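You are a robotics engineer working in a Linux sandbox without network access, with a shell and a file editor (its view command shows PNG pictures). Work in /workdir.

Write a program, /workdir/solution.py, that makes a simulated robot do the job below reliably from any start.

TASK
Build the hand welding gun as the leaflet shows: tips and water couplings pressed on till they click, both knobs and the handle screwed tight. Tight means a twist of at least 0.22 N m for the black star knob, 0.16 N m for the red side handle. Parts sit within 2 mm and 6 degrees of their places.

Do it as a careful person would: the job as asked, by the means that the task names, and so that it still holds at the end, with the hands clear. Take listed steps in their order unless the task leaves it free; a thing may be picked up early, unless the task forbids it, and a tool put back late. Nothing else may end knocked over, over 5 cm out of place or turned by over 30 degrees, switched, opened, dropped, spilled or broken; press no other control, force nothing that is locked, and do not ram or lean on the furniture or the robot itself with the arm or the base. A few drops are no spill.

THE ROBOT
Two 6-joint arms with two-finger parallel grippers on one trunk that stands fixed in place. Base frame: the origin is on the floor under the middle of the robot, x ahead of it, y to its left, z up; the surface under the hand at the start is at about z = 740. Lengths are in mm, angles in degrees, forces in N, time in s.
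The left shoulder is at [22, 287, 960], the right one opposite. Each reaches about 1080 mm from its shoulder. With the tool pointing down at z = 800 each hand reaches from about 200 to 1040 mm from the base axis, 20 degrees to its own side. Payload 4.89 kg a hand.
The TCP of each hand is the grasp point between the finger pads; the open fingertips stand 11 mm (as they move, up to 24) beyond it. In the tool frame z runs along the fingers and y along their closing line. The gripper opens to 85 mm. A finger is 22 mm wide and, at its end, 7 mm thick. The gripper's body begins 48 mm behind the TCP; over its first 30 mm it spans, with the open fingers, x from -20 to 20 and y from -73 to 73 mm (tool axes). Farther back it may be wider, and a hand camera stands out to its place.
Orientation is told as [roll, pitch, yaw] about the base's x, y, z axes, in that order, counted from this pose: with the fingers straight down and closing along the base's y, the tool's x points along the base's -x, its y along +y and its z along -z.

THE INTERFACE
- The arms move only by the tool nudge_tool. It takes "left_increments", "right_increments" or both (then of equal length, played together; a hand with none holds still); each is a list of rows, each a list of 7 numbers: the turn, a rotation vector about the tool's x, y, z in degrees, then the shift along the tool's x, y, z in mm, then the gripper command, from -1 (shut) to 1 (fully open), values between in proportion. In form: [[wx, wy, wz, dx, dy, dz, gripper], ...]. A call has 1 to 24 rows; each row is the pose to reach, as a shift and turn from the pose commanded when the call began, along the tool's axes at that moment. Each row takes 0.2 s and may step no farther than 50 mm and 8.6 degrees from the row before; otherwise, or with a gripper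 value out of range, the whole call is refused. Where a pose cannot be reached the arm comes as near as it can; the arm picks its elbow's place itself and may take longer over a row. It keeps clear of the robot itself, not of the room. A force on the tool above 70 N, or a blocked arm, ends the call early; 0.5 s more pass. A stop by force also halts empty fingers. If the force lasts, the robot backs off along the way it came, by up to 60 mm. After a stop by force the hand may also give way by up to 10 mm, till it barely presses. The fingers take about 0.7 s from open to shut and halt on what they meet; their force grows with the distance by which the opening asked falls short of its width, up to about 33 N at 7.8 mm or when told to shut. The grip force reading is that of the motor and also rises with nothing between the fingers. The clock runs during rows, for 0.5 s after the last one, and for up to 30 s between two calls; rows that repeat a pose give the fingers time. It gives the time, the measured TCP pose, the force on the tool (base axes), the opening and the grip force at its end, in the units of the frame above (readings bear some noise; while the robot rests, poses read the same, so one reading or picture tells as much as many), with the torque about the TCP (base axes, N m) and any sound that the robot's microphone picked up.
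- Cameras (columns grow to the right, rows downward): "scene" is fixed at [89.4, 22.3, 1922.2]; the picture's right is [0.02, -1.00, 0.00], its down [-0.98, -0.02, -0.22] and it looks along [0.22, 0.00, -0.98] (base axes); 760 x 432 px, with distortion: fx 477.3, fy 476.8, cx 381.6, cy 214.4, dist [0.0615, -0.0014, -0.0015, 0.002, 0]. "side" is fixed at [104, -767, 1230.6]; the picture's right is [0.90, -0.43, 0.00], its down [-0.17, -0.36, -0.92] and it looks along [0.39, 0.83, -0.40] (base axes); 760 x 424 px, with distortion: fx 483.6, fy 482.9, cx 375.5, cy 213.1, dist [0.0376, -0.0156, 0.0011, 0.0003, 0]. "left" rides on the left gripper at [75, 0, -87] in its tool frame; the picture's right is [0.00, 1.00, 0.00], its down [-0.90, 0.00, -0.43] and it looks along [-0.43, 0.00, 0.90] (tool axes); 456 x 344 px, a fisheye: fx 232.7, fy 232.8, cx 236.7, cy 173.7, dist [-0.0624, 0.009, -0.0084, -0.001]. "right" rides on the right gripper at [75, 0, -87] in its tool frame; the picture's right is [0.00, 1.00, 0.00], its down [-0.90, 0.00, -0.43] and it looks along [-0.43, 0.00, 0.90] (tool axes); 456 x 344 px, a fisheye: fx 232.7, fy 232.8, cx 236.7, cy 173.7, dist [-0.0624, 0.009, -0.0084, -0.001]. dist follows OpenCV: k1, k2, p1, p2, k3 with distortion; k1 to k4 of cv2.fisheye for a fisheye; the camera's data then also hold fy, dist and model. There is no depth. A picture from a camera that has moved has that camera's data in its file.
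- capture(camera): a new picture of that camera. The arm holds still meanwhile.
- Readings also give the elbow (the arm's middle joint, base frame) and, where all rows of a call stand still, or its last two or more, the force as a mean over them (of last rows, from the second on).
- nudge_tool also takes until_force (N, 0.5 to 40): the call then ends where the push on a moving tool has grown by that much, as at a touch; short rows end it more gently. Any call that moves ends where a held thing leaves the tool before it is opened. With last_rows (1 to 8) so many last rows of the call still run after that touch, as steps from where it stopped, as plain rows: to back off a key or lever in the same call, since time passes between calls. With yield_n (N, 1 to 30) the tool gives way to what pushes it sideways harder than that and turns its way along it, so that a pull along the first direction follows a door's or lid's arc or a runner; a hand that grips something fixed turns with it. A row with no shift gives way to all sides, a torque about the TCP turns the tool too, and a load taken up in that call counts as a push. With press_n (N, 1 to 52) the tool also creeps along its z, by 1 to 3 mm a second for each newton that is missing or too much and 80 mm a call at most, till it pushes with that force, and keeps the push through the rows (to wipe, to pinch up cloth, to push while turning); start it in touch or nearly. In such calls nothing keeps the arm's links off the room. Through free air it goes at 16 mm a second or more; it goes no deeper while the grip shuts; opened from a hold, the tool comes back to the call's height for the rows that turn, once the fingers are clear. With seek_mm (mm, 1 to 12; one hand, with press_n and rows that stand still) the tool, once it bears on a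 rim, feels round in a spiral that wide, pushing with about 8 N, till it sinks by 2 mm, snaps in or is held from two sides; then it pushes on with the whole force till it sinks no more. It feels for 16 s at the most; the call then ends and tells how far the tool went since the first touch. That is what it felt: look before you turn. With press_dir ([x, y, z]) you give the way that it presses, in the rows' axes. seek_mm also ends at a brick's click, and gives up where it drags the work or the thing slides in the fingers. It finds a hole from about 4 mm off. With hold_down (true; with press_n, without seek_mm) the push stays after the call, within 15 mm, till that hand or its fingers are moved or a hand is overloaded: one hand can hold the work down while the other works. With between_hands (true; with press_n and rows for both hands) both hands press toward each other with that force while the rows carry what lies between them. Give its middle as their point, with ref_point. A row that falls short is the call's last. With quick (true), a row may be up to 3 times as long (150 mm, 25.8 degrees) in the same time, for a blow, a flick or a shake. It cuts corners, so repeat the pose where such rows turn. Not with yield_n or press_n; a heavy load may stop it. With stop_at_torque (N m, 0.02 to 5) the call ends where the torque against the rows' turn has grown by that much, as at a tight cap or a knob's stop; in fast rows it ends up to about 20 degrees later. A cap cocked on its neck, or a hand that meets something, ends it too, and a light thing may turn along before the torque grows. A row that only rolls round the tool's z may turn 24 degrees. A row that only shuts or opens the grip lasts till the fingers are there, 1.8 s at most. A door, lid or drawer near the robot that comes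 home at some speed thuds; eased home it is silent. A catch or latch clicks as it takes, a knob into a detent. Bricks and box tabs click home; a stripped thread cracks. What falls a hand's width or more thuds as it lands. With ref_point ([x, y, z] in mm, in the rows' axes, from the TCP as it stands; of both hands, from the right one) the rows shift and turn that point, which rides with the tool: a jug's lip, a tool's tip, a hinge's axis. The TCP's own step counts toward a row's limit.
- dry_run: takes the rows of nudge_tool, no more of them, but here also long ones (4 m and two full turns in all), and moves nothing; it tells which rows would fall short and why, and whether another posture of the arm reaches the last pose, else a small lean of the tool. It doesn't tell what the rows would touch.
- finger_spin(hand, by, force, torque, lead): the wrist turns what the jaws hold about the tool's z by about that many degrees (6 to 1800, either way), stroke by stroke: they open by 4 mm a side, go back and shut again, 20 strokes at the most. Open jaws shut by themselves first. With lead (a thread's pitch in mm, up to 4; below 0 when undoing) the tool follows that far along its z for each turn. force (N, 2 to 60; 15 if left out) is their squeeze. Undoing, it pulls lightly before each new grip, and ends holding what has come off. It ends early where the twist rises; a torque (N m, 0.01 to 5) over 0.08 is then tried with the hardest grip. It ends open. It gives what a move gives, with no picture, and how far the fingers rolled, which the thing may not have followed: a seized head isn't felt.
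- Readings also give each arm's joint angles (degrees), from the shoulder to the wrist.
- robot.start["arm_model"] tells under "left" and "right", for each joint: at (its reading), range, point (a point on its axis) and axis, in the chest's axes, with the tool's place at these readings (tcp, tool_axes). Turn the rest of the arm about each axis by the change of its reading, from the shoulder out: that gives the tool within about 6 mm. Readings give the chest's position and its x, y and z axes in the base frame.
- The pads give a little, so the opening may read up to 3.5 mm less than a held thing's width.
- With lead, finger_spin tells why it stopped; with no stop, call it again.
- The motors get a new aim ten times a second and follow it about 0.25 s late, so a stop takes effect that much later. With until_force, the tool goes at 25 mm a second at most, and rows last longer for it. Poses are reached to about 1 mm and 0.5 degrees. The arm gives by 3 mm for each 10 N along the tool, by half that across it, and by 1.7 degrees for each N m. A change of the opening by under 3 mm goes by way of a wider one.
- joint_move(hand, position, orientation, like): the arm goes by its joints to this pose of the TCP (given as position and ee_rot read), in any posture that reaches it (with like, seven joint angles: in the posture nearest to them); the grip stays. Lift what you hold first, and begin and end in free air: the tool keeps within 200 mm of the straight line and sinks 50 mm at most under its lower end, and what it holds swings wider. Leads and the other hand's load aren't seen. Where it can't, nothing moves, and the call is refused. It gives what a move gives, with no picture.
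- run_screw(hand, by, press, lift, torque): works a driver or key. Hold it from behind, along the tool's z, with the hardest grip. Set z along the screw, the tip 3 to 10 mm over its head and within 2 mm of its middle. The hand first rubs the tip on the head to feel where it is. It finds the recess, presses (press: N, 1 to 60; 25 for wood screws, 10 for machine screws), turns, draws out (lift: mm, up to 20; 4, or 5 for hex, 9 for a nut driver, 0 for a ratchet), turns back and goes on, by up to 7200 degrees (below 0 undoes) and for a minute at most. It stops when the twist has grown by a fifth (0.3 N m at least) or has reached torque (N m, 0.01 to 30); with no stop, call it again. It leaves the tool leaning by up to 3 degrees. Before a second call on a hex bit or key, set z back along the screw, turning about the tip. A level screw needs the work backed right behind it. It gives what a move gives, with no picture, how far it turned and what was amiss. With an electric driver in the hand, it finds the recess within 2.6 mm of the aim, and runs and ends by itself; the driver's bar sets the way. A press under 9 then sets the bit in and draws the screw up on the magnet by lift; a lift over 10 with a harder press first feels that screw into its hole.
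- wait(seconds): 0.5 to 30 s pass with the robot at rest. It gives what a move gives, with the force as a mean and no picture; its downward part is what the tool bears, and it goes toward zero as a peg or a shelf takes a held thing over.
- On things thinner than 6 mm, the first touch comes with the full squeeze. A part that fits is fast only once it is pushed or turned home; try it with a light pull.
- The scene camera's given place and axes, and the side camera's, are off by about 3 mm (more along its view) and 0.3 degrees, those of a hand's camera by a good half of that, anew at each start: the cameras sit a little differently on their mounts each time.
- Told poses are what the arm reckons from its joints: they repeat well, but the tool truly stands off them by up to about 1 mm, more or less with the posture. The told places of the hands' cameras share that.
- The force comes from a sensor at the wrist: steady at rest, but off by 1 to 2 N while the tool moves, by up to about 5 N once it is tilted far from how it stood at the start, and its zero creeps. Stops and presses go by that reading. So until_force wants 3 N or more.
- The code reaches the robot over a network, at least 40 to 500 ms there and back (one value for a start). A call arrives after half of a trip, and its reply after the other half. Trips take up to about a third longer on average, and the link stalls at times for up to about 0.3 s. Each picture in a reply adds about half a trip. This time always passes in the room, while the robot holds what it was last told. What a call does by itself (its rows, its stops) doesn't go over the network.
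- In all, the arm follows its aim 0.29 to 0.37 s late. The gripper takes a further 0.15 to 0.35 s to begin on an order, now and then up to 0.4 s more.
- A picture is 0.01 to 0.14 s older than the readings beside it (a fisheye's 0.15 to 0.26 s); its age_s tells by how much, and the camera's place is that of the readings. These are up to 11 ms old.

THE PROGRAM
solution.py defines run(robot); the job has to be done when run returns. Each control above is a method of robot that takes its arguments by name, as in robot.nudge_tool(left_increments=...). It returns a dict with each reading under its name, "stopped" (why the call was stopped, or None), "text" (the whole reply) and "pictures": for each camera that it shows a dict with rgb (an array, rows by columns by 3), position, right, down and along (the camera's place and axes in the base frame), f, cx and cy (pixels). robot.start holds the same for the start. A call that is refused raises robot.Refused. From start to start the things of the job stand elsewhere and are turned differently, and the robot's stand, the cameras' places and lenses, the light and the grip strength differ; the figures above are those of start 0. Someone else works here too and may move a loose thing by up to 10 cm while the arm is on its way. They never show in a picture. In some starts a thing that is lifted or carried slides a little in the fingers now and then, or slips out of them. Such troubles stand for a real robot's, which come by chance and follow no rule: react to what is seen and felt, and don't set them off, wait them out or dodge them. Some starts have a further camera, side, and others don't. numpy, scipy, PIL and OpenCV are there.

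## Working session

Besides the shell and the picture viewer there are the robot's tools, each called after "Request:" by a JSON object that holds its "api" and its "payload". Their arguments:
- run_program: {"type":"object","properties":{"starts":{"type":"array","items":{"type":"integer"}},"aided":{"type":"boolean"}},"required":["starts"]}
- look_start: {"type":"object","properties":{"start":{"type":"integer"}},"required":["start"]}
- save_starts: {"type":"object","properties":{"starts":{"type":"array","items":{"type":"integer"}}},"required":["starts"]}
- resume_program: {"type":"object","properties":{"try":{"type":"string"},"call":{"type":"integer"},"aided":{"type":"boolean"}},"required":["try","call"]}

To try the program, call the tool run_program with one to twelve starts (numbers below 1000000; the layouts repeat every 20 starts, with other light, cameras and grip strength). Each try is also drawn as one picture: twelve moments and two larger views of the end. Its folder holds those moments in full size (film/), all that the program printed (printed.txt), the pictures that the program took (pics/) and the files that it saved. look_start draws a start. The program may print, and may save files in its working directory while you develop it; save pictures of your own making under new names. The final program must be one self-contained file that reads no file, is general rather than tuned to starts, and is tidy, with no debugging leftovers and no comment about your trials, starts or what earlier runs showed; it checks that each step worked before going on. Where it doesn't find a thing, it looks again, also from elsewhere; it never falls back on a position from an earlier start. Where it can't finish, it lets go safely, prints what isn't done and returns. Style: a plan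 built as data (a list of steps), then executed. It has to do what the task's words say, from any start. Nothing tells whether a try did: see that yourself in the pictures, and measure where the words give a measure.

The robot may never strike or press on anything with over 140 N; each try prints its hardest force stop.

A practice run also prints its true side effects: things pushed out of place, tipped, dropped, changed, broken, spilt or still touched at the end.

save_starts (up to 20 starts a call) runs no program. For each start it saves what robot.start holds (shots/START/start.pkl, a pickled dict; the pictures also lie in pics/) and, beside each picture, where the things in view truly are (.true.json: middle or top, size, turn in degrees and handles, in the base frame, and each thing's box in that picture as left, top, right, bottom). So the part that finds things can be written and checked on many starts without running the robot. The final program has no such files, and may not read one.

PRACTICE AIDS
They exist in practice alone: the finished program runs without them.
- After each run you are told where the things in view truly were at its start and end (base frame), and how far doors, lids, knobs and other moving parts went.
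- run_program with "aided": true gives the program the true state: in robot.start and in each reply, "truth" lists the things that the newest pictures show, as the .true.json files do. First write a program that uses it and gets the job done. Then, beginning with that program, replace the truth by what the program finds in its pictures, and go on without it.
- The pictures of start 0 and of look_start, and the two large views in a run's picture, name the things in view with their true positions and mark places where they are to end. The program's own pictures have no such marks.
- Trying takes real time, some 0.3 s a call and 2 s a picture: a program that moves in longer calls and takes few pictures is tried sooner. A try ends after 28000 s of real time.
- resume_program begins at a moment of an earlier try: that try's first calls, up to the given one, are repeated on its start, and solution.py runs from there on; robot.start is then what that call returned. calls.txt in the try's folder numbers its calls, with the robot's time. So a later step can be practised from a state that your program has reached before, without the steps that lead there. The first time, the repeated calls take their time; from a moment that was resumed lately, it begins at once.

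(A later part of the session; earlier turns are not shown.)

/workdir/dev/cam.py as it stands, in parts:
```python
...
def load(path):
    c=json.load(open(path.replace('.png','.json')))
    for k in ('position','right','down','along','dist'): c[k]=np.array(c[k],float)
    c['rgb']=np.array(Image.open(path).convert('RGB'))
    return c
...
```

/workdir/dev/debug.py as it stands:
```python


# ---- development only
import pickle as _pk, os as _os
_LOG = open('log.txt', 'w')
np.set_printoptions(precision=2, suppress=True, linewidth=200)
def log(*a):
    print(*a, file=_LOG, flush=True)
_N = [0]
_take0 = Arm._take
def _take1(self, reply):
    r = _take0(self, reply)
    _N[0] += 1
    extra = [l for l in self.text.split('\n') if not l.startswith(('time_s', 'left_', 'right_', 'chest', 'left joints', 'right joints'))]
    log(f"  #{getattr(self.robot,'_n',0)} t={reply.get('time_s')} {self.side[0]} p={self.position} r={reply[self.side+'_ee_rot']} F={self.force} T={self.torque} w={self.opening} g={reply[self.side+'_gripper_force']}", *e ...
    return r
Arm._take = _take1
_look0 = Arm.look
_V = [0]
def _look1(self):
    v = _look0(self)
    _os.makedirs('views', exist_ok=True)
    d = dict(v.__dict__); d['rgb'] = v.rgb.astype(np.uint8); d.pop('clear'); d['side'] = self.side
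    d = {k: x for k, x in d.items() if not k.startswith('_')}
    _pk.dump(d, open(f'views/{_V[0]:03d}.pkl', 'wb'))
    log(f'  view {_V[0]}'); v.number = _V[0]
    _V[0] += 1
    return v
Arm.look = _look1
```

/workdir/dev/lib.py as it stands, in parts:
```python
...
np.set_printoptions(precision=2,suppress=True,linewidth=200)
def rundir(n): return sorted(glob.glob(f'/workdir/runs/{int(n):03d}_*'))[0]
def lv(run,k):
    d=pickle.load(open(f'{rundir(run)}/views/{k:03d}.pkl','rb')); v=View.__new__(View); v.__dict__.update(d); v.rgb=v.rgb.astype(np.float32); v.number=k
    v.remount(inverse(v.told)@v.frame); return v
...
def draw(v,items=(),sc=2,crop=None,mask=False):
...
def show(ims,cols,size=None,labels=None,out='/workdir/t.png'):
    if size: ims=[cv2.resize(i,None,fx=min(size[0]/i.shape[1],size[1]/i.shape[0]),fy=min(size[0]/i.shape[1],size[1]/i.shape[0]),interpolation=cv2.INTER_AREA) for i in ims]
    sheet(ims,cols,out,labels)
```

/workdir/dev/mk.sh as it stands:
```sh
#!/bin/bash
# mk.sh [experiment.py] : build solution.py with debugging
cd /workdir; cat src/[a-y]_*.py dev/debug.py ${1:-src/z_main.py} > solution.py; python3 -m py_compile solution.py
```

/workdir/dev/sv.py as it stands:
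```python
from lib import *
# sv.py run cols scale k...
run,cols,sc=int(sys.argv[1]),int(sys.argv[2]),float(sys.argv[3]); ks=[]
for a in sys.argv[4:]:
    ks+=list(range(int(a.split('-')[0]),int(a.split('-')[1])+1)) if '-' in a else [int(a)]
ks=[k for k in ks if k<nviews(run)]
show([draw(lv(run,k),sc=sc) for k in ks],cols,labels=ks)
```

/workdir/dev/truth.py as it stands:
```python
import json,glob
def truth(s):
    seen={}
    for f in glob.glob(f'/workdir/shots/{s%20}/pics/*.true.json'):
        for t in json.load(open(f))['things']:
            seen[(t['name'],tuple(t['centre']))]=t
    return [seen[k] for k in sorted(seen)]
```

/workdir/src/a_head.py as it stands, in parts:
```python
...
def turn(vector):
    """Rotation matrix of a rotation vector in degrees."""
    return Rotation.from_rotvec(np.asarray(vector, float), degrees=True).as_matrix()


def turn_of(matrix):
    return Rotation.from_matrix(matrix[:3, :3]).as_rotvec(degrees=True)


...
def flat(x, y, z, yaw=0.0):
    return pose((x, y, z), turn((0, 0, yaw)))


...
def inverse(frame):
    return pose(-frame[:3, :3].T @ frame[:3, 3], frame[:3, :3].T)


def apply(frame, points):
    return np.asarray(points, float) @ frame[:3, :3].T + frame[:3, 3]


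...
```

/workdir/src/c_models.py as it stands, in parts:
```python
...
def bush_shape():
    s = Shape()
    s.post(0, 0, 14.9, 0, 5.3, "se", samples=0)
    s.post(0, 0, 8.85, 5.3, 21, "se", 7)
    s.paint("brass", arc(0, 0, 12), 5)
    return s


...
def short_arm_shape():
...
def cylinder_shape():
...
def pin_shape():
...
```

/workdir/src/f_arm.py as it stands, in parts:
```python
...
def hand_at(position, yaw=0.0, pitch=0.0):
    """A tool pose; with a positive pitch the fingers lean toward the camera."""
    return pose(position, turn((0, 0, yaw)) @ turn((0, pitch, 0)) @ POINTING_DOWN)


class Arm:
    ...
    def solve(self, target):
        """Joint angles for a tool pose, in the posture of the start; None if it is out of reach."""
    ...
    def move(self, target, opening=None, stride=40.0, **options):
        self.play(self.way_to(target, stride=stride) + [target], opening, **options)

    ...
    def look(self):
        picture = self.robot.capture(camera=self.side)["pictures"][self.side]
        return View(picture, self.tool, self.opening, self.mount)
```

```bash
cd /workdir && cat > dev/lg.sh <<'EOF'
#!/bin/bash
# lg.sh run [from-line-pattern]
cat /workdir/runs/$(printf %03d $1)_*/log.txt | sed -e 's/stopped in row \([0-9]*\) (\w* hand): the force on the tool changed by as much as was asked.*/TOUCH\1/' -e 's/\[ */[/g' -e 's/  */ /g'
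EOF
chmod +x dev/lg.sh; dev/lg.sh 6 | sed -n '/calib/p;/== pick bush/,$p' | sed -e 's/ r=\[[^]]*\]//' | cut -c1-230
```

```text
calib [0.53 -0.4 -2.63 0.12 0.08 -0.21 -0.06 -0.85 0.09 0. 0. 0.08] 0.7979547866316645
calib [0.19 1.71 -2. 0.15 0.23 -0.06 -0.08 0.33 0.3 0. 0. 0. ] 0.8005381714644003
== pick bush
 #32 t=69.1 l p=[297.2 32. 915. ] F=[0.1 -0.4 0.1] T=[0.08 0.03 -0.01] w=33.7 g=0.0
 #33 t=72.4 l p=[261.5 2.9 821.7] F=[0. -0.4 0.7] T=[0.06 0.01 0.01] w=33.7 g=0.0
 view 12
fit [262.17 3.02 740. ] 0.0 0.6754649197692878
 #35 t=74.1 l p=[262.4 2.6 812.4] F=[0.2 -0.6 0.2] T=[0.08 0.03 0.01] w=33.7 g=0.0
 #36 t=77.0 l p=[262.4 2.9 772. ] F=[-0.3 -0.5 0.1] T=[0.07 -0.04 0.01] w=33.7 g=0.1
 #37 t=78.7 l p=[262.4 2.9 772.2] F=[-0.1 -0.3 0.7] T=[0.07 -0.02 0.01] w=17.8 g=32.5
 view 13
held [-0.28 -0.62 32.2 ] [-0.1 0. 0.1] 0.6934895583281087 nominal [0. 0. 32.21]
== put bush
 #39 t=83.0 l p=[494.9 170.2 883.8] F=[-0.4 0.1 0.3] T=[0. -0.05 0.01] w=17.8 g=32.4
 view 14
held now [-0.37 -0.18 -0.27] [-0. -0.91 0. ] 0.7104153631173821
jig [-0.17 -0.09 0. ] -90.03198153288291 0.8312133113369313
 #41 t=88.5 l p=[495.1 170.2 808. ] F=[-0.5 -0.2 0.8] T=[0.06 -0.05 0. ] w=17.8 g=32.7 TOUCH21
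seat miss [-0.06 0.3 -0.5 ]
 #42 t=90.5 l p=[495.1 170.2 808. ] F=[-0.5 -0.2 0.5] T=[0.04 -0.09 0. ] w=25.5 g=0.0
 #43 t=92.5 l p=[495. 170. 867.9] F=[0.2 -1. 0.1] T=[0.14 0.02 -0.01] w=25.5 g=0.1
 view 15
placed [0.21 -0.02 0. ] 0.002876632291222339 0.6990952274213152
== pick long
 #45 t=98.6 l p=[306.2 530.4 914.6] F=[0.4 -0.4 0.1] T=[0.08 0.05 -0.01] w=33.7 g=0.1
 #46 t=100.7 l p=[297.3 547.3 816.5] F=[0.1 0. 0.6] T=[0. 0.02 0. ] w=33.7 g=0.0
 view 16
fit [288.54 579.51 740. ] -74.63734420796047 0.8995103659754176
 #48 t=102.3 l p=[297.2 545.8 807.4] F=[0.1 -0.2 0.7] T=[0.03 0.01 0. ] w=33.7 g=0.1
 #49 t=104.4 l p=[297.1 546.7 785.3] F=[-0.1 -0.6 0.6] T=[0.1 -0.01 0. ] w=33.7 g=0.0 left hand out of reach, approached as far as the arm can: row 6 (row 6: the arm would meet the robot's body; short by 5.0 mm and 0.0 degrees)
 #50 t=106.0 l p=[297.1 546.6 785.3] F=[-0.6 -0.5 0.9] T=[0.02 -0.04 0.02] w=8.1 g=33.0
 view 17
held [33.7 1. 45.24] [0.1 0.1 -0.28] 0.7489877287093067 nominal [34. 0. 27.22]
== put long
 #52 t=111.1 l p=[496. 137.5 896.2] F=[0.5 0.2 -4.4] T=[0.08 -0.1 -0.02] w=8.1 g=33.3
 view 18
held now [1.77 1.26 -1.41] [0. 2.19 -0. ] 0.25359219468872285
jig [0.13 -0.22 0. ] -90.13483048725149 0.7448251893612953
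 #54 t=115.3 l p=[495.4 136.3 845.2] F=[-0.7 -0.5 -4.6] T=[0.06 -0.1 0. ] w=8.1 g=33.2 TOUCH15
seat miss [0.81 -0.26 18.6 ]
 view 19
 #56 t=121.9 l p=[495.7 132.8 838.1] F=[0.6 0.4 -3.2] T=[-0.09 -0.06 -0.02] w=8.1 g=32.8 the left tool went since the first touch: [0.0, -2.8, -5.6] stopped in row 4 (left hand): it sank and bears again, or is held from two sides;
after seek [1.11 -3.76 11.5 ]
 #57 t=123.2 l p=[495.9 132.7 838.5] F=[0.2 0.1 -4. ] T=[-0.03 -0.04 0. ] w=8.1 g=32.6 TOUCH2
seat miss [1.31 -3.86 11.9 ]
 #58 t=124.7 l p=[496.1 133. 838.5] F=[0.2 -0.4 0.1] T=[0.05 0.04 0. ] w=25.5 g=0.1
 #59 t=126.8 l p=[495.6 132.8 898.5] F=[-0.2 -0.5 0.1] T=[0.09 -0.04 -0.01] w=25.5 g=0.0
 view 20
placed [0.41 -0.59 0. ] -89.04045450665781 0.21802960255721351
== pick short
 #61 t=131.3 l p=[426.8 514.1 817.1] F=[0.4 -0.4 0.5] T=[0.07 0.07 0.01] w=33.7 g=0.1
 view 21
fit [430.8 538.29 740. ] -99.2964075782789 0.8803380975477761
 #63 t=132.9 l p=[426.9 512.9 808.1] F=[-0.7 -0.5 0.7] T=[0.07 -0.1 0.01] w=33.7 g=0.1
 #64 t=135.8 l p=[426.5 513.8 767.6] F=[-0.6 -0.2 0.4] T=[0.04 -0.09 0.02] w=33.7 g=0.1
 #65 t=137.3 l p=[426.5 513.9 767.6] F=[-0.8 -0.3 0.9] T=[-0.09 0.05 -0.08] w=18.1 g=32.8
 view 22
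held [24.46 1.33 27.51] [-0.1 0.2 -0.02] 0.6521130167727246 nominal [25. 0. 27.22]
== put short
 #67 t=142.3 l p=[383.9 130.4 879.7] F=[-0.3 0.2 -3.5] T=[0. -0.03 0.02] w=18.1 g=33.5
 view 23
held now [1.26 0.07 -1.74] [0. 0.95 -0. ] 0.7630040937008308
jig [0.14 0.04 0. ] -89.98115827693711 0.6949758196245078
 #69 t=145.9 l p=[384.9 130.6 840.8] F=[0.2 -1.2 -4.5] T=[0.05 -0.03 -0.04] w=18.1 g=32.8 TOUCH12
seat miss [0.36 -0.21 31.9 ]
 view 24
 #71 t=153.9 l p=[384.5 129.8 809.5] F=[0.4 0.5 -1.5] T=[0.01 0.03 -0.01] w=18.1 g=32.6 the left tool went since the first touch: [-0.3, -0.5, -0.1] stopped in row 4 (left hand): it sank and bears again, or is held from two sides;
after seek [-0.04 -1.01 0.6 ]
 #72 t=155.4 l p=[384.5 129.8 809.6] F=[-0.1 -0.2 0.6] T=[0.05 0.01 0. ] w=25.5 g=0.0
 #73 t=157.5 l p=[384.3 129.7 869.9] F=[-0.3 -0.6 0.3] T=[0.11 -0.03 -0.01] w=25.5 g=0.1
 view 25
placed [-0.25 -0.75 0. ] -90.08182876229756 0.7473133680693571
== pick cyl
 #75 t=163.0 l p=[455.9 679.5 818.8] F=[-0.3 -0.8 0.4] T=[0.1 -0.05 0.02] w=46.6 g=0.0
 view 26
fit [462.08 680.69 740. ] 11.151243877393679 0.6712030811303952
 #77 t=164.7 l p=[455.9 679.4 811.3] F=[0.1 -0.3 1.1] T=[0.05 0.02 0.01] w=46.6 g=0.1
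 #78 t=167.4 l p=[456.1 679.8 771.3] F=[-0.4 -0.9 1.1] T=[0.12 -0.05 0.01] w=46.6 g=0.0
 #79 t=169.1 l p=[456.1 679.7 771.4] F=[-0.6 0.1 0.8] T=[0.06 -0.04 0. ] w=30.7 g=32.4
 view 27
held [-5.85 -0.09 31.41] [0. 0.1 0.15] 0.6106119542299556 nominal [-6. 0. 31.51]
== put cyl
 #81 t=174.3 l p=[425.3 253.6 840.7] F=[-0.3 -0.3 -0.8] T=[0.04 -0.04 0. ] w=30.7 g=32.9
 view 28
held now [-0.32 -0.47 -2.79] [-0. -0.86 -0. ] 0.5108645599650702
jig [0.02 -0.07 0. ] -89.98218709187563 0.7339974248270157
 #83 t=177.3 l p=[424.9 254.2 817.9] F=[0. -0.6 -0.6] T=[0.08 -0.04 0. ] w=30.7 g=33.1 TOUCH8
seat miss [-0.02 0.95 1.2 ]
 #84 t=179.4 l p=[425. 254.2 817.6] F=[0. -0.7 0.8] T=[0.09 0. 0. ] w=38.9 g=0.0
 #85 t=181.5 l p=[424.6 254.3 877.5] F=[-0.1 0. 0. ] T=[0.01 -0.01 -0.02] w=38.9 g=0.0
 view 29
placed [0.7 0.99 0. ] 0.238456194052218 0.6383113232922997
== pick pin
 #87 t=184.9 l p=[599.5 197.6 838.2] F=[0.1 -0.3 0.8] T=[0.05 0.01 0. ] w=33.7 g=0.0
 view 30
fit [599.24 198.05 740. ] 0.0 0.49504804070054315
 #89 t=186.6 l p=[599. 197.7 829.6] F=[0. -0.7 0.6] T=[0.11 0. 0.01] w=33.7 g=0.0
 #90 t=189.5 l p=[599.1 197.7 789.1] F=[-0.5 -0.4 0.2] T=[0.07 -0.09 0.01] w=33.7 g=0.0
 #91 t=191.2 l p=[599. 197.7 789.2] F=[-0.2 -0.2 0.7] T=[0.01 -0.03 0.01] w=18.1 g=32.8
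 view 31
held [0.39 -0.03 49.2 ] [0. 0.2 0.2] 0.45455105240573335 nominal [0. 0. 49.22]
== put pin
 #93 t=194.6 l p=[496.1 253.2 865.3] F=[-0.3 -0.6 0.5] T=[0.07 -0.04 0.01] w=18.1 g=32.6
 view 32
held now [-0.92 0.12 0.36] [0. -0.73 -0. ] 0.5509086539920687
jig [-0.25 0.05 0. ] -89.97798285604554 0.7928102908232493
 #95 t=197.9 l p=[496.6 253.7 835.1] F=[0.1 -0.2 1.3] T=[0.07 -0.03 0.02] w=18.1 g=32.3 TOUCH10
seat miss [0.56 0.49 1.1 ]
 #96 t=199.4 l p=[496.5 253.6 835.1] F=[-0.4 -1. 0.5] T=[0.15 -0.06 0.01] w=25.5 g=0.1
 #97 t=201.5 l p=[496.4 253.3 895.3] F=[-0.5 -0.4 -0.4] T=[0.06 -0.07 -0.02] w=25.5 g=0.0
 view 33
placed [1.18 0.45 0. ] 0.002876632291222339 0.617312756670929
== pick pin
 #99 t=205.1 l p=[481.2 31.1 838.2] F=[0.1 -0.6 1.1] T=[0.09 0.02 0.01] w=33.7 g=0.1
 view 34
fit [482.81 31.05 740. ] 0.0 0.46146330045334405
 #101 t=206.8 l p=[482.9 30.7 829.2] F=[0. -0.3 1.4] T=[0.04 0. 0. ] w=33.7 g=0.2
 #102 t=208.7 l p=[482.9 30.6 810.8] F=[-0.1 -0.9 0.8] T=[0.12 0.02 0. ] w=33.7 g=0.0 TOUCH6
 #103 t=210.4 l p=[483. 31.1 811.1] F=[0. -0.5 0.3] T=[0.08 -0.01 -0.01] w=0.0 g=27.1
 view 35
held [0.08 0.17 71.1 ] [0. -0.3 -0.3] 0.482586467601746 nominal [0. 0. 49.22]
== put pin
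 #105 t=214.3 l p=[364.8 253.2 887.1] F=[-0.3 -0.6 0.7] T=[0.09 -0.04 0.01] w=0.0 g=26.5
 view 36
held now [2.26 0.72 -0.39] [-0. 1.55 0. ] 0.3990117570096162
jig [-0.15 0.04 0. ] -89.961780945853 0.7793923885178347
 #107 t=217.6 l p=[367. 253.3 854.3] F=[-0.4 -0.9 1. ] T=[0.15 -0.06 0.01] w=0.0 g=26.5
seat miss [0.73 0.3 -1.6 ]
 #108 t=219.3 l p=[367. 253.3 854.3] F=[-0.5 -0.6 1.1] T=[0.09 -0.06 0.01] w=25.9 g=0.1
 #109 t=221.4 l p=[366.4 253.2 913.8] F=[-0.6 -0.4 0. ] T=[0.05 -0.08 -0.02] w=25.9 g=0.2
 view 37
placed [-1.25 -0.11 0. ] 0.002876632291222339 0.29042885699617293
== pick shunt
 #111 t=226.3 l p=[631.3 554.8 804.5] F=[-0.1 -0.2 0.9] T=[0.03 -0.01 0.02] w=84.7 g=0.1
 view 38
fit [635.35 555.68 740. ] -136.37133083224646 0.7253908118433204
 #113 t=228.1 l p=[631.3 553.5 797.4] F=[-0.3 -0.3 0.7] T=[0.04 -0.01 0. ] w=84.7 g=0.0
 #114 t=231.0 l p=[631.8 553.3 757.1] F=[-0.5 -0.5 1.1] T=[0.07 -0.07 0.01] w=84.7 g=0.0
 #115 t=233.3 l p=[632. 553.3 757.1] F=[-0.2 0.2 0.7] T=[0. -0.07 0. ] w=77.0 g=32.5
 view 39
held [-4.11 -0.51 17.11] [-0.2 0.1 -0.03] 0.6433903831475285 nominal [-4. 0. 17.17]
== put shunt
 #117 t=239.1 l p=[467.8 125.2 848. ] F=[-0.2 0.1 -0.6] T=[0.01 -0.03 0. ] w=77.0 g=32.7
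 view 40
held now [1.04 -0.26 0.12] [0. 0.43 0. ] 0.5669118232562365
jig [-0.04 0.31 0. ] -90.08830490613727 0.8048387109593351
 #119 t=240.9 l p=[468. 125.1 844.3] F=[-0.3 -0.3 0.6] T=[0.06 -0.06 -0.01] w=77.0 g=32.9 TOUCH3
seat miss [1.24 0.06 29.9 ]
 view 41
 #121 t=246.3 l p=[465.7 123.3 835.1] F=[-0.5 -1. 1.2] T=[0.12 -0.1 -0.03] w=77.0 g=33.1 the left tool went since the first touch: [-2.5, -1.7, -8.9] stopped in row 4 (left hand): it sank and bears again, or is held from two sides
after seek [-1.06 -1.74 20.7 ]
 #122 t=247.5 l p=[465.9 123.4 834.9] F=[0.3 -0.3 1. ] T=[0.09 -0.04 -0.05] w=77.0 g=33.2 TOUCH3
seat miss [-0.86 -1.64 20.5 ]
 #123 t=249.0 l p=[465.9 123.4 835. ] F=[-0.3 -0.5 0.8] T=[0.08 -0.05 0.02] w=85.1 g=0.1
 #124 t=251.1 l p=[465.1 123.5 895.4] F=[-0.5 -0.3 0.2] T=[0.06 -0.08 -0.01] w=85.1 g=0.1
 view 42
placed [-0.61 -2.02 0. ] -91.66258494301766 0.3897612041324201
```

View /workdir/runs/006_start0/film.png

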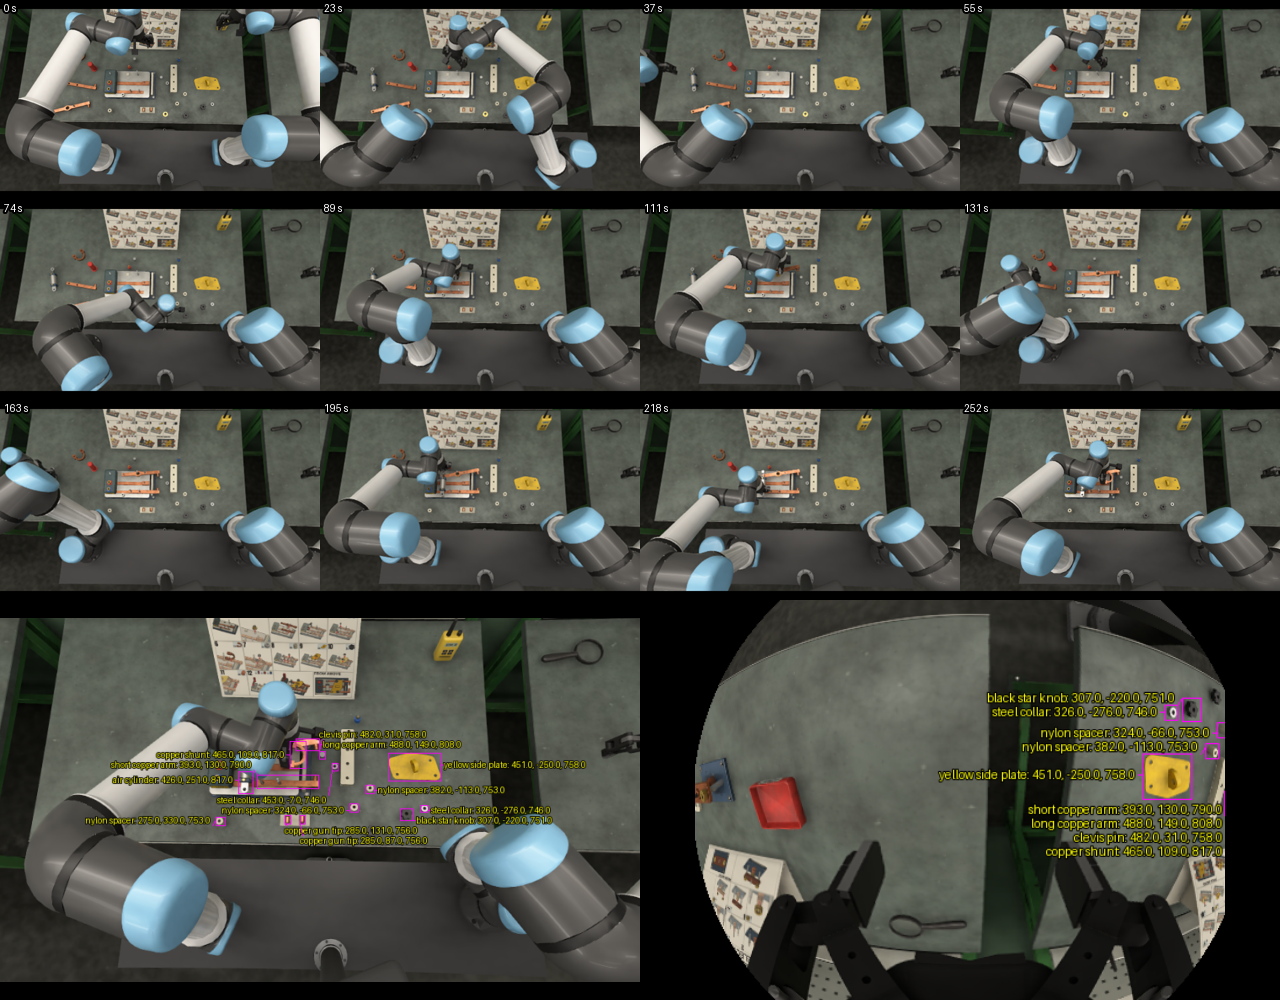

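```bash
cd /workdir && cat > dev/t1.py <<'EOF'
from lib import *
ims=[]
for k,sh,h in ((13,bush_shape(),None),(14,bush_shape(),None),(22,short_arm_shape(),None),(23,short_arm_shape(),None),(28,cylinder_shape(),None),(32,pin_shape(),None)):
    v=lv(6,k)
    g={13:hand_at((0,0,32.2),90),14:hand_at((0,0,32.2),90),22:hand_at((25,0,27.5)),23:hand_at((25,0,27.5)),28:hand_at((-6,0,31.4)),32:hand_at((0,0,49.2))}[k]
    ims.append(draw(v,[(sh,v.tool@inverse(g))],sc=2,mask=True)[:520,180:760])
show(ims,3)
EOF
python3 dev/t1.py
```

```text
(no output)
```

View /workdir/t.png

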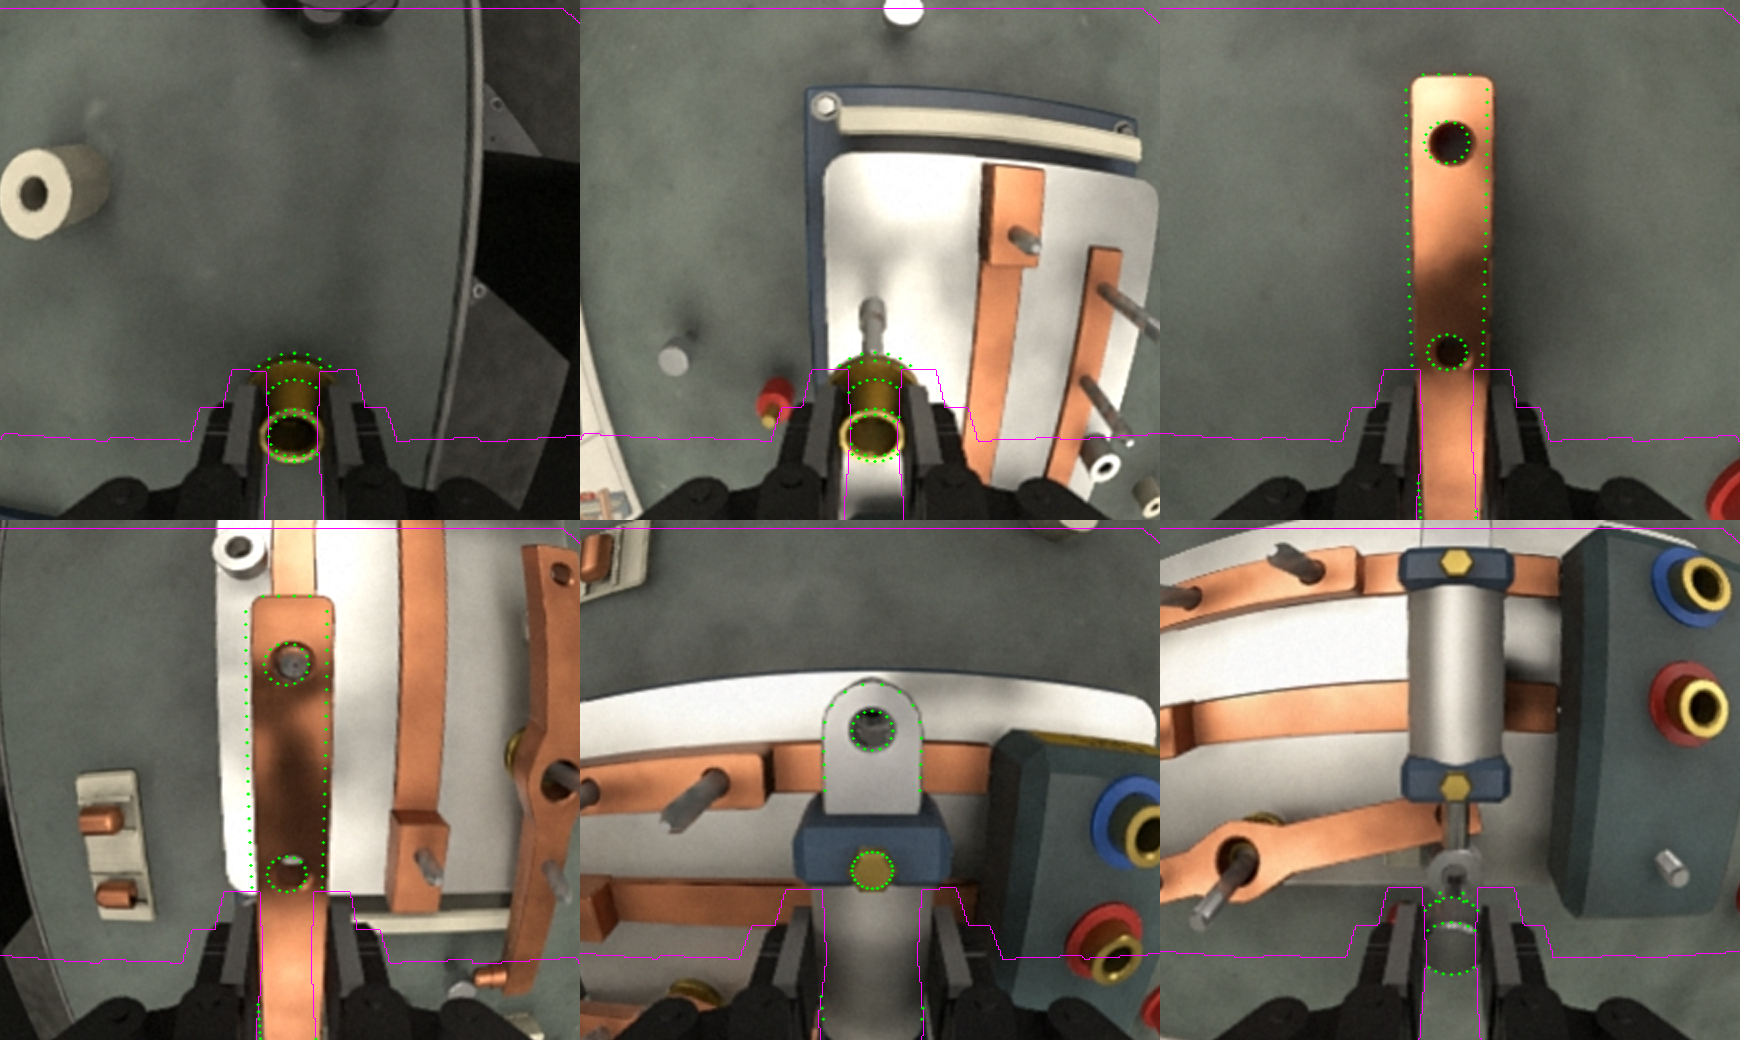

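```bash
cd /workdir && cat > dev/e4.py <<'EOF'
def run(robot):
    L=Arm(robot,'left'); L.move(hand_at((450,400,950)))
    def dry(ps):
        rows=[[*map(float,turn_of(inverse(L.aim)@p)),*map(float,(inverse(L.aim)@p)[:3,3]),1.0] for p in ps]
        return robot.dry_run(left_increments=rows)
    r=dry([hand_at((297,547,900),-75),hand_at((297,547,767),-75)]); log(r['text'],r.keys())
    for yaw,pitch in ((0,0),(90,0),(-90,0),(170,0),(0,15),(0,30),(0,-15)):
        log('yaw',yaw,'pitch',pitch)
        for y in range(200,751,50):
            line=''
            for x in range(200,381,30):
                t=dry([hand_at((x,y,900),yaw,pitch),hand_at((x,y,765),yaw,pitch)])['text']
                ik=L.solve(hand_at((x,y,765),yaw,pitch))
                line+=('.' if t.startswith('every') else 'B' if 'body' in t else 'X')+(' ' if ik is not None else '!')+' '
            log(y,line)
EOF
dev/mk.sh dev/e4.py; python3 - <<'EOF'
import sys; sys.path.insert(0,'/workdir/dev')
from truth import truth
import numpy as np
for s in range(20):
    o=[]
    for t in truth(s):
        x,y,z=t['centre']
        d=np.hypot(x-60,abs(y)-420)
        if d<300: o.append((t['name'],x,y,round(d)))
    print(s,o)
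EOF
```

```text
0 [('long copper arm', 288.0, 561.0, 268), ('nylon spacer', 275.0, 330.0, 233)]
1 [('long copper arm', 317.0, 504.0, 270)]
2 []
3 [('clevis pin', 300.0, 331.0, 256)]
4 [('black star knob', 277.0, -269.0, 264), ('long copper arm', 288.0, 410.0, 228)]
5 []
6 [('flanged bush', 289.0, -259.0, 280), ('long copper arm', 297.0, 477.0, 244)]
7 [('long copper arm', 333.0, 464.0, 277), ('steel collar', 307.0, 263.0, 293)]
8 [('long copper arm', 335.0, 513.0, 290)]
9 []
10 [('long copper arm', 318.0, 570.0, 298)]
11 [('air cylinder', 327.0, 332.0, 281)]
12 []
13 [('long copper arm', 335.0, 414.0, 275)]
14 [('copper gun tip', 285.0, 231.0, 294)]
15 []
16 [('air cylinder', 287.0, 350.0, 238), ('long copper arm', 312.0, 566.0, 291)]
17 [('nylon spacer', 301.0, 294.0, 272)]
18 [('long copper arm', 265.0, 559.0, 248)]
19 [('long copper arm', 267.0, 436.0, 208), ('steel collar', 255.0, 195.0, 298)]
```

Request:
{"api": "run_program", "payload": {"starts": [0], "aided": true}}

```text
start 0: the program ran to its end; ended at 158 s after 590 calls; force stops 0; side effects: none; picture: runs/007_start0/film.png
truly, at the start (base frame, mm): flanged bush middle [261.0, 3.0, 750.0], turned -161.0 degrees; short copper arm middle [435.0, 513.0, 748.0], turned -99.0 degrees; long copper arm middle [288.0, 561.0, 760.0], turned -75.0 degrees; air cylinder middle [461.0, 681.0, 759.0], turned -79.0 degrees; clevis pin middle [482.0, 31.0, 758.0], turned -167.0 degrees; clevis pin middle [599.0, 198.0, 758.0], turned -19.0 degrees; copper shunt middle [621.0, 543.0, 747.0], turned -136.0 degrees; steel collar middle [326.0, -276.0, 746.0], turned 78.0 degrees; steel collar middle [453.0, -7.0, 746.0], turned -77.0 degrees; nylon spacer middle [275.0, 330.0, 753.0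], turned 104.0 degrees; nylon spacer middle [382.0, -113.0, 753.0], turned -148.0 degrees; nylon spacer middle [324.0, -66.0, 753.0], turned 175.0 degrees; yellow side plate middle [451.0, -250.0, 758.0], turned 17.0 degrees; copper gun tip middle [285.0, 131.0, 756.0], turned -90.0 degrees; copper gun tip middle [285.0, 87.0, 756.0], turned -90.0 degrees; black star knob middle [307.0, -220.0, 751.0], turned -140.0 degrees
truly, at the end (base frame, mm): flanged bush middle [261.0, 3.0, 750.0], turned -161.0 degrees; short copper arm middle [435.0, 513.0, 748.0], turned -99.0 degrees; long copper arm middle [288.0, 561.0, 760.0], turned -75.0 degrees; air cylinder middle [461.0, 681.0, 759.0], turned -79.0 degrees; clevis pin middle [482.0, 31.0, 758.0], turned -167.0 degrees; clevis pin middle [599.0, 198.0, 758.0], turned -19.0 degrees; copper shunt middle [621.0, 543.0, 747.0], turned -136.0 degrees; steel collar middle [326.0, -276.0, 746.0], turned 78.0 degrees; steel collar middle [453.0, -7.0, 746.0], turned -77.0 degrees; nylon spacer middle [275.0, 330.0, 753.0], turned 104.0 degrees; nylon spacer middle [382.0, -113.0, 753.0], turned -148.0 degrees; nylon spacer middle [324.0, -66.0, 753.0], turned 175.0 degrees; yellow side plate middle [451.0, -250.0, 758.0], turned 17.0 degrees; copper gun tip middle [285.0, 131.0, 756.0], turned -90.0 degrees; copper gun tip middle [285.0, 87.0, 756.0], turned -90.0 degrees; black star knob middle [307.0, -220.0, 751.0], turned -140.0 degrees
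```

```bash
cd /workdir && dev/lg.sh 7 | tail -n +3 | cut -c1-600 | head -2;  dev/lg.sh 7 | tail -n +5 | pr -4 -t -w 160 -l 26; python3 - <<'EOF'
import pickle,numpy as np
np.set_printoptions(precision=1,suppress=True,linewidth=200)
for s in (0,4,19):
    st=pickle.load(open(f'/workdir/shots/{s}/start.pkl','rb'))
    m=st['arm_model']['left']
    if s==0:
        for k in m: print(k,np.array(m[k]).tolist())
    print(st['chest position'],st['chest axes'],m['point'][0])
EOF
```

```text
left hand would fall short: row 2 (row 2: the arm would meet the robot's body; short by 19.0 mm and 0.0 degrees; no clear posture reaches the last pose from here; it does with the tool turned by [-4.0, 14.0, 0.0] degrees about the base axes) dict_keys(['stopped', 'text', 'left hand would fall short', 'truth', 'pictures'])
yaw 0 pitch 0
200 B! .! . . . . .			700 . . . . . . .			550 B! B! B! B! .! . .			350 .! . . . . . .
250 B! B! B! .! . . .			750 . . . . . . .			600 B! B! B! .! . . .			400 B! . . . . . .
300 B! B! B! B! .! . .			yaw -90 pitch 0				650 B! .! . . . . .			450 B! . . . . . .
350 B! B! B! B! B! . .			200 B! .! . . . . .			700 . . . . . . .			500 .! . . . . . .
400 B! B! B! B! B! .! .			250 B! B! B! .! . . .			750 . . . . . . .			550 . . . . . . .
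450 B! B! B! B! B! .! .			300 B! B! B! B! .! . .			yaw 0 pitch 15				600 . . . . . . .
500 B! B! B! B! B! . .			350 B! B! B! B! B! . .			200 . . . . . . .			650 . . . . . . .
550 B! B! B! B! .! . .			400 B! B! B! B! B! .! .			250 B! . . . . . .			700 . . . . . . .
600 B! B! B! . . . .			450 B! B! B! B! B! .! .			300 B! B! . . . . .			750 . . . . . . .
650 B! .! . . . . .			500 B! B! B! B! B! . .			350 B! B! .! . . . .			yaw 0 pitch -15
700 . . . . . . .			550 B! B! B! B! .! . .			400 B! B! B! . . . .			200 B! B! B! B! . . .
750 . . . . . . .			600 X! B! B! .! . . .			450 B! B! B! . . . .			250 B! B! B! B! B! .! .
yaw 90 pitch 0				650 X! .! . . . . .			500 B! B! .! . . . .			300 B! B! B! B! B! B! .!
200 B! .! . . . . .			700 X! .! . . . . .			550 B! B! . . . . .			350 B! B! B! B! B! B! B!
250 B! B! B! .! . . .			750 X! .! .! . . . .			600 B! . . . . . .			400 B! B! B! B! B! B! B!
300 B! B! B! B! .! . .			yaw 170 pitch 0				650 . . . . . . .			450 B! B! B! B! B! B! B!
350 B! B! B! B! B! . .			200 X! X! X! X! X! X! X!		700 . . . . . . .			500 B! B! B! B! B! B! B!
400 B! B! B! B! B! .! .			250 X! X! X! X! X! X! .!		750 . . . . . . .			550 B! B! B! B! B! B! .!
450 B! B! B! B! B! .! .			300 B! B! B! B! .! . .			yaw 0 pitch 30				600 B! B! B! B! B! .! .
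500 B! B! B! B! B! . .			350 B! B! B! B! B! . .			200 . . . . . . .			650 B! B! B! .! . . .
550 B! B! B! B! .! . .			400 B! B! B! B! B! .! .			250 . . . . . . .			700 .! . . . . . .
600 B! B! B! . . . .			450 B! B! B! B! B! .! .			300 . . . . . . .			750 . . . . . . .
650 B! .! . . . . .			500 B! B! B! B! B! . .
at [16.18, 7.86, 0.0, 94.27, 102.13, 89.99, 16.21]
range [[-170.0, 170.0], [-95.0, 112.0], [0.0, 0.0], [2.0, 164.0], [-66.0, 273.0], [-170.0, 170.0], [-175.0, 175.0]]
point [[60.0, 420.0, 0.0], [21.5, 287.5, 0.0], [21.5, 287.5, 0.0], [113.9, 397.1, 421.0], [482.0, 290.2, 338.6], [446.6, 168.3, 338.6], [542.6, 140.4, 238.6]]
axis [[0.0, 0.0, -1.0], [0.2787, 0.9604, 0.0], [0.0, 0.0, 0.0], [0.2787, 0.9604, 0.0], [-0.2787, -0.9604, 0.0], [0.9604, -0.2787, -0.0001], [0.0002, 0.0002, 1.0]]
slides [False, False, False, False, False, False, False]
tcp [542.6, 140.4, 96.5]
tool_axes [[-1.0, -0.0004, 0.0002], [-0.0004, 1.0, -0.0002], [-0.0002, -0.0002, -1.0]]
[0.1, -0.0, 960.0] [[1.0, 0.0, 0.0], [0.0, 1.0, 0.0], [0.0, 0.0, 1.0]] [60.0, 420.0, 0.0]
[-0.1, 0.1, 959.8] [[1.0, 0.0, 0.0], [0.0, 1.0, 0.0], [0.0, 0.0, 1.0]] [60.0, 420.0, 0.0]
[0.1, 0.0, 959.8] [[1.0, 0.0, 0.0], [0.0, 1.0, 0.0], [0.0, 0.0, 1.0]] [60.0, 420.0, 0.0]
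```

```bash
cd /workdir && cat > dev/e5.py <<'EOF'
import json
def run(robot):
    arms={s:Arm(robot,s) for s in ('left','right')}
    seen={}
    def note(r):
        t=r.get('truth') or []
        for x in (t['things'] if isinstance(t,dict) else t):
            if x['name']=='copper gun tip': seen[tuple(x['centre'])]=1
    note(robot.start)
    def park(a): a.move(hand_at((400,650 if a.side=='left' else -650,1050)))
    park(arms['right'])
    for side,ys in (('left',(750,500,250)),('right',(0,-250,-500))):
        a=arms[side]
        for k,y in enumerate(ys):
            for x in (330,500,670,820)[::1 if k%2==0 else -1]:
                T=hand_at((x,y,1040))
                if a.solve(T) is None: log('skip',x,y); continue
                a.move(T); a.look()
        park(a)
    note(robot.capture(camera='scene'))
    json.dump(list(seen),open('tips.json','w'))
    mid=np.mean(list(seen),0); G=flat(mid[0]+210.5,mid[1]+61,740,-90)
    for side in ('right','left'):
        a=arms[side]; a.move(hand_at((G[0,3]-55,G[1,3]+55,1050)))
        for yaw,pitch,dx,dy in ((0,0,-55,-58),(80,10,-20,-58),(120,-10,-100,-58),(-40,20,-55,-30),(-80,0,-120,-58),(-120,10,0,-58)):
            cam=turn((0,0,yaw))@[15+pitch*3,0,0]
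            T=hand_at(apply(G,(dx,dy,150))+cam,yaw,pitch)
            if a.solve(T) is None: log('skip',side,yaw); continue
            a.move(T); a.look()
        a.move(hand_at((G[0,3]-55,G[1,3]+55,1050))); park(a)
EOF
dev/mk.sh dev/e5.py
```

```text
(no output)
```

Request:
{"api": "run_program", "payload": {"starts": [20,21], "aided": true}}

```text
start 20: the program ran to its end; ended at 137 s after 82 calls; force stops 0; side effects: none; picture: runs/008_start20/film.png
truly, at the start (base frame, mm): flanged bush middle [261.0, 3.0, 750.0], turned -161.0 degrees; short copper arm middle [435.0, 513.0, 748.0], turned -99.0 degrees; long copper arm middle [288.0, 561.0, 760.0], turned -75.0 degrees; air cylinder middle [461.0, 681.0, 759.0], turned -79.0 degrees; clevis pin middle [482.0, 31.0, 758.0], turned -167.0 degrees; clevis pin middle [599.0, 198.0, 758.0], turned -19.0 degrees; copper shunt middle [621.0, 543.0, 747.0], turned -136.0 degrees; steel collar middle [326.0, -276.0, 746.0], turned 78.0 degrees; steel collar middle [453.0, -7.0, 746.0], turned -77.0 degrees; nylon spacer middle [275.0, 330.0, 753.0], turned 104.0 degrees; nylon spacer middle [382.0, -113.0, 753.0], turned -148.0 degrees; nylon spacer middle [324.0, -66.0, 753.0], turned 175.0 degrees; yellow side plate middle [451.0, -250.0, 758.0], turned 17.0 degrees; copper gun tip middle [285.0, 131.0, 756.0], turned -90.0 degrees; copper gun tip middle [285.0, 87.0, 756.0], turned -90.0 degrees; black star knob middle [307.0, -220.0, 751.0], turned -140.0 degrees
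truly, at the end (base frame, mm): flanged bush middle [261.0, 3.0, 750.0], turned -161.0 degrees; short copper arm middle [435.0, 513.0, 748.0], turned -99.0 degrees; long copper arm middle [288.0, 561.0, 760.0], turned -75.0 degrees; air cylinder middle [461.0, 681.0, 759.0], turned -79.0 degrees; clevis pin middle [482.0, 31.0, 758.0], turned -167.0 degrees; clevis pin middle [599.0, 198.0, 758.0], turned -19.0 degrees; copper shunt middle [621.0, 543.0, 747.0], turned -136.0 degrees; steel collar middle [326.0, -276.0, 746.0], turned 78.0 degrees; steel collar middle [453.0, -7.0, 746.0], turned -77.0 degrees; nylon spacer middle [275.0, 330.0, 753.0], turned 104.0 degrees; nylon spacer middle [382.0, -113.0, 753.0], turned -148.0 degrees; nylon spacer middle [324.0, -66.0, 753.0], turned 175.0 degrees; yellow side plate middle [451.0, -250.0, 758.0], turned 17.0 degrees; copper gun tip middle [285.0, 131.0, 756.0], turned -90.0 degrees; copper gun tip middle [285.0, 87.0, 756.0], turned -90.0 degrees; black star knob middle [307.0, -220.0, 751.0], turned -140.0 degrees

start 21: the program ran to its end; ended at 138 s after 84 calls; force stops 0; side effects: none; picture: runs/008_start21/film.png
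truly, at the start (base frame, mm): flanged bush middle [613.0, -225.0, 750.0], turned 6.0 degrees; short copper arm middle [407.0, 554.0, 748.0], turned -93.0 degrees; long copper arm middle [317.0, 504.0, 760.0], turned -88.0 degrees; air cylinder middle [522.0, 737.0, 759.0], turned 8.0 degrees; clevis pin middle [537.0, -232.0, 758.0], turned -117.0 degrees; clevis pin middle [331.0, 285.0, 758.0], turned 55.0 degrees; copper shunt middle [772.0, 648.0, 747.0], turned 110.0 degrees; steel collar middle [637.0, 192.0, 746.0], turned 36.0 degrees; steel collar middle [371.0, -203.0, 746.0], turned -149.0 degrees; nylon spacer middle [336.0, -275.0, 753.0], turned 123.0 degrees; nylon spacer middle [370.0, 234.0, 753.0], turned 64.0 degrees; nylon spacer middle [339.0, -10.0, 753.0], turned 55.0 degrees; yellow side plate middle [476.0, -88.0, 758.0], turned -73.0 degrees; copper gun tip middle [335.0, 182.0, 756.0], turned -90.0 degrees; copper gun tip middle [334.0, 138.0, 756.0], turned -90.0 degrees; black star knob middle [530.0, 104.0, 752.0], turned 122.0 degrees
truly, at the end (base frame, mm): flanged bush middle [613.0, -225.0, 750.0], turned 6.0 degrees; short copper arm middle [407.0, 554.0, 748.0], turned -93.0 degrees; long copper arm middle [317.0, 504.0, 760.0], turned -88.0 degrees; air cylinder middle [522.0, 737.0, 759.0], turned 8.0 degrees; clevis pin middle [537.0, -232.0, 758.0], turned -117.0 degrees; clevis pin middle [331.0, 285.0, 758.0], turned 55.0 degrees; copper shunt middle [772.0, 648.0, 747.0], turned 110.0 degrees; steel collar middle [637.0, 192.0, 746.0], turned 36.0 degrees; steel collar middle [371.0, -203.0, 746.0], turned -149.0 degrees; nylon spacer middle [336.0, -275.0, 753.0], turned 123.0 degrees; nylon spacer middle [370.0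, 234.0, 753.0], turned 64.0 degrees; nylon spacer middle [339.0, -10.0, 753.0], turned 55.0 degrees; yellow side plate middle [476.0, -88.0, 758.0], turned -73.0 degrees; copper gun tip middle [335.0, 182.0, 756.0], turned -90.0 degrees; copper gun tip middle [334.0, 138.0, 756.0], turned -90.0 degrees; black star knob middle [530.0, 104.0, 752.0], turned 122.0 degrees
```

```bash
cd /workdir && sed -i "s|def rundir(n): return sorted(glob.glob(f'/workdir/runs/{int(n):03d}_\*'))\[0\]|def rundir(n):\n    r,_,s=str(n).partition(':'); return sorted(glob.glob(f'/workdir/runs/{int(r):03d}_start{s or \"*\"}'))[0]|" dev/lib.py && sed -i 's/run,cols,sc=int(sys.argv\[1\])/run,cols,sc=sys.argv[1]/' dev/sv.py && cat > dev/lg.sh <<'EOF'
#!/bin/bash
# lg.sh run[:start]
r=${1%%:*}; s='*'; [[ $1 == *:* ]] && s=${1##*:}
cat /workdir/runs/$(printf %03d $r)_start$s/log.txt | sed -e 's/stopped in row \([0-9]*\) (\w* hand): the force on the tool changed by as much as was asked.*/TOUCH\1/' -e 's/\[ */[/g' -e 's/  */ /g'
EOF
dev/lg.sh 8:21 | grep -v '^ #.*g=0.[0-9]$' | grep -v view; python3 dev/sv.py 8:21 4 0.95 0-11
```

```text
skip 820 0
```

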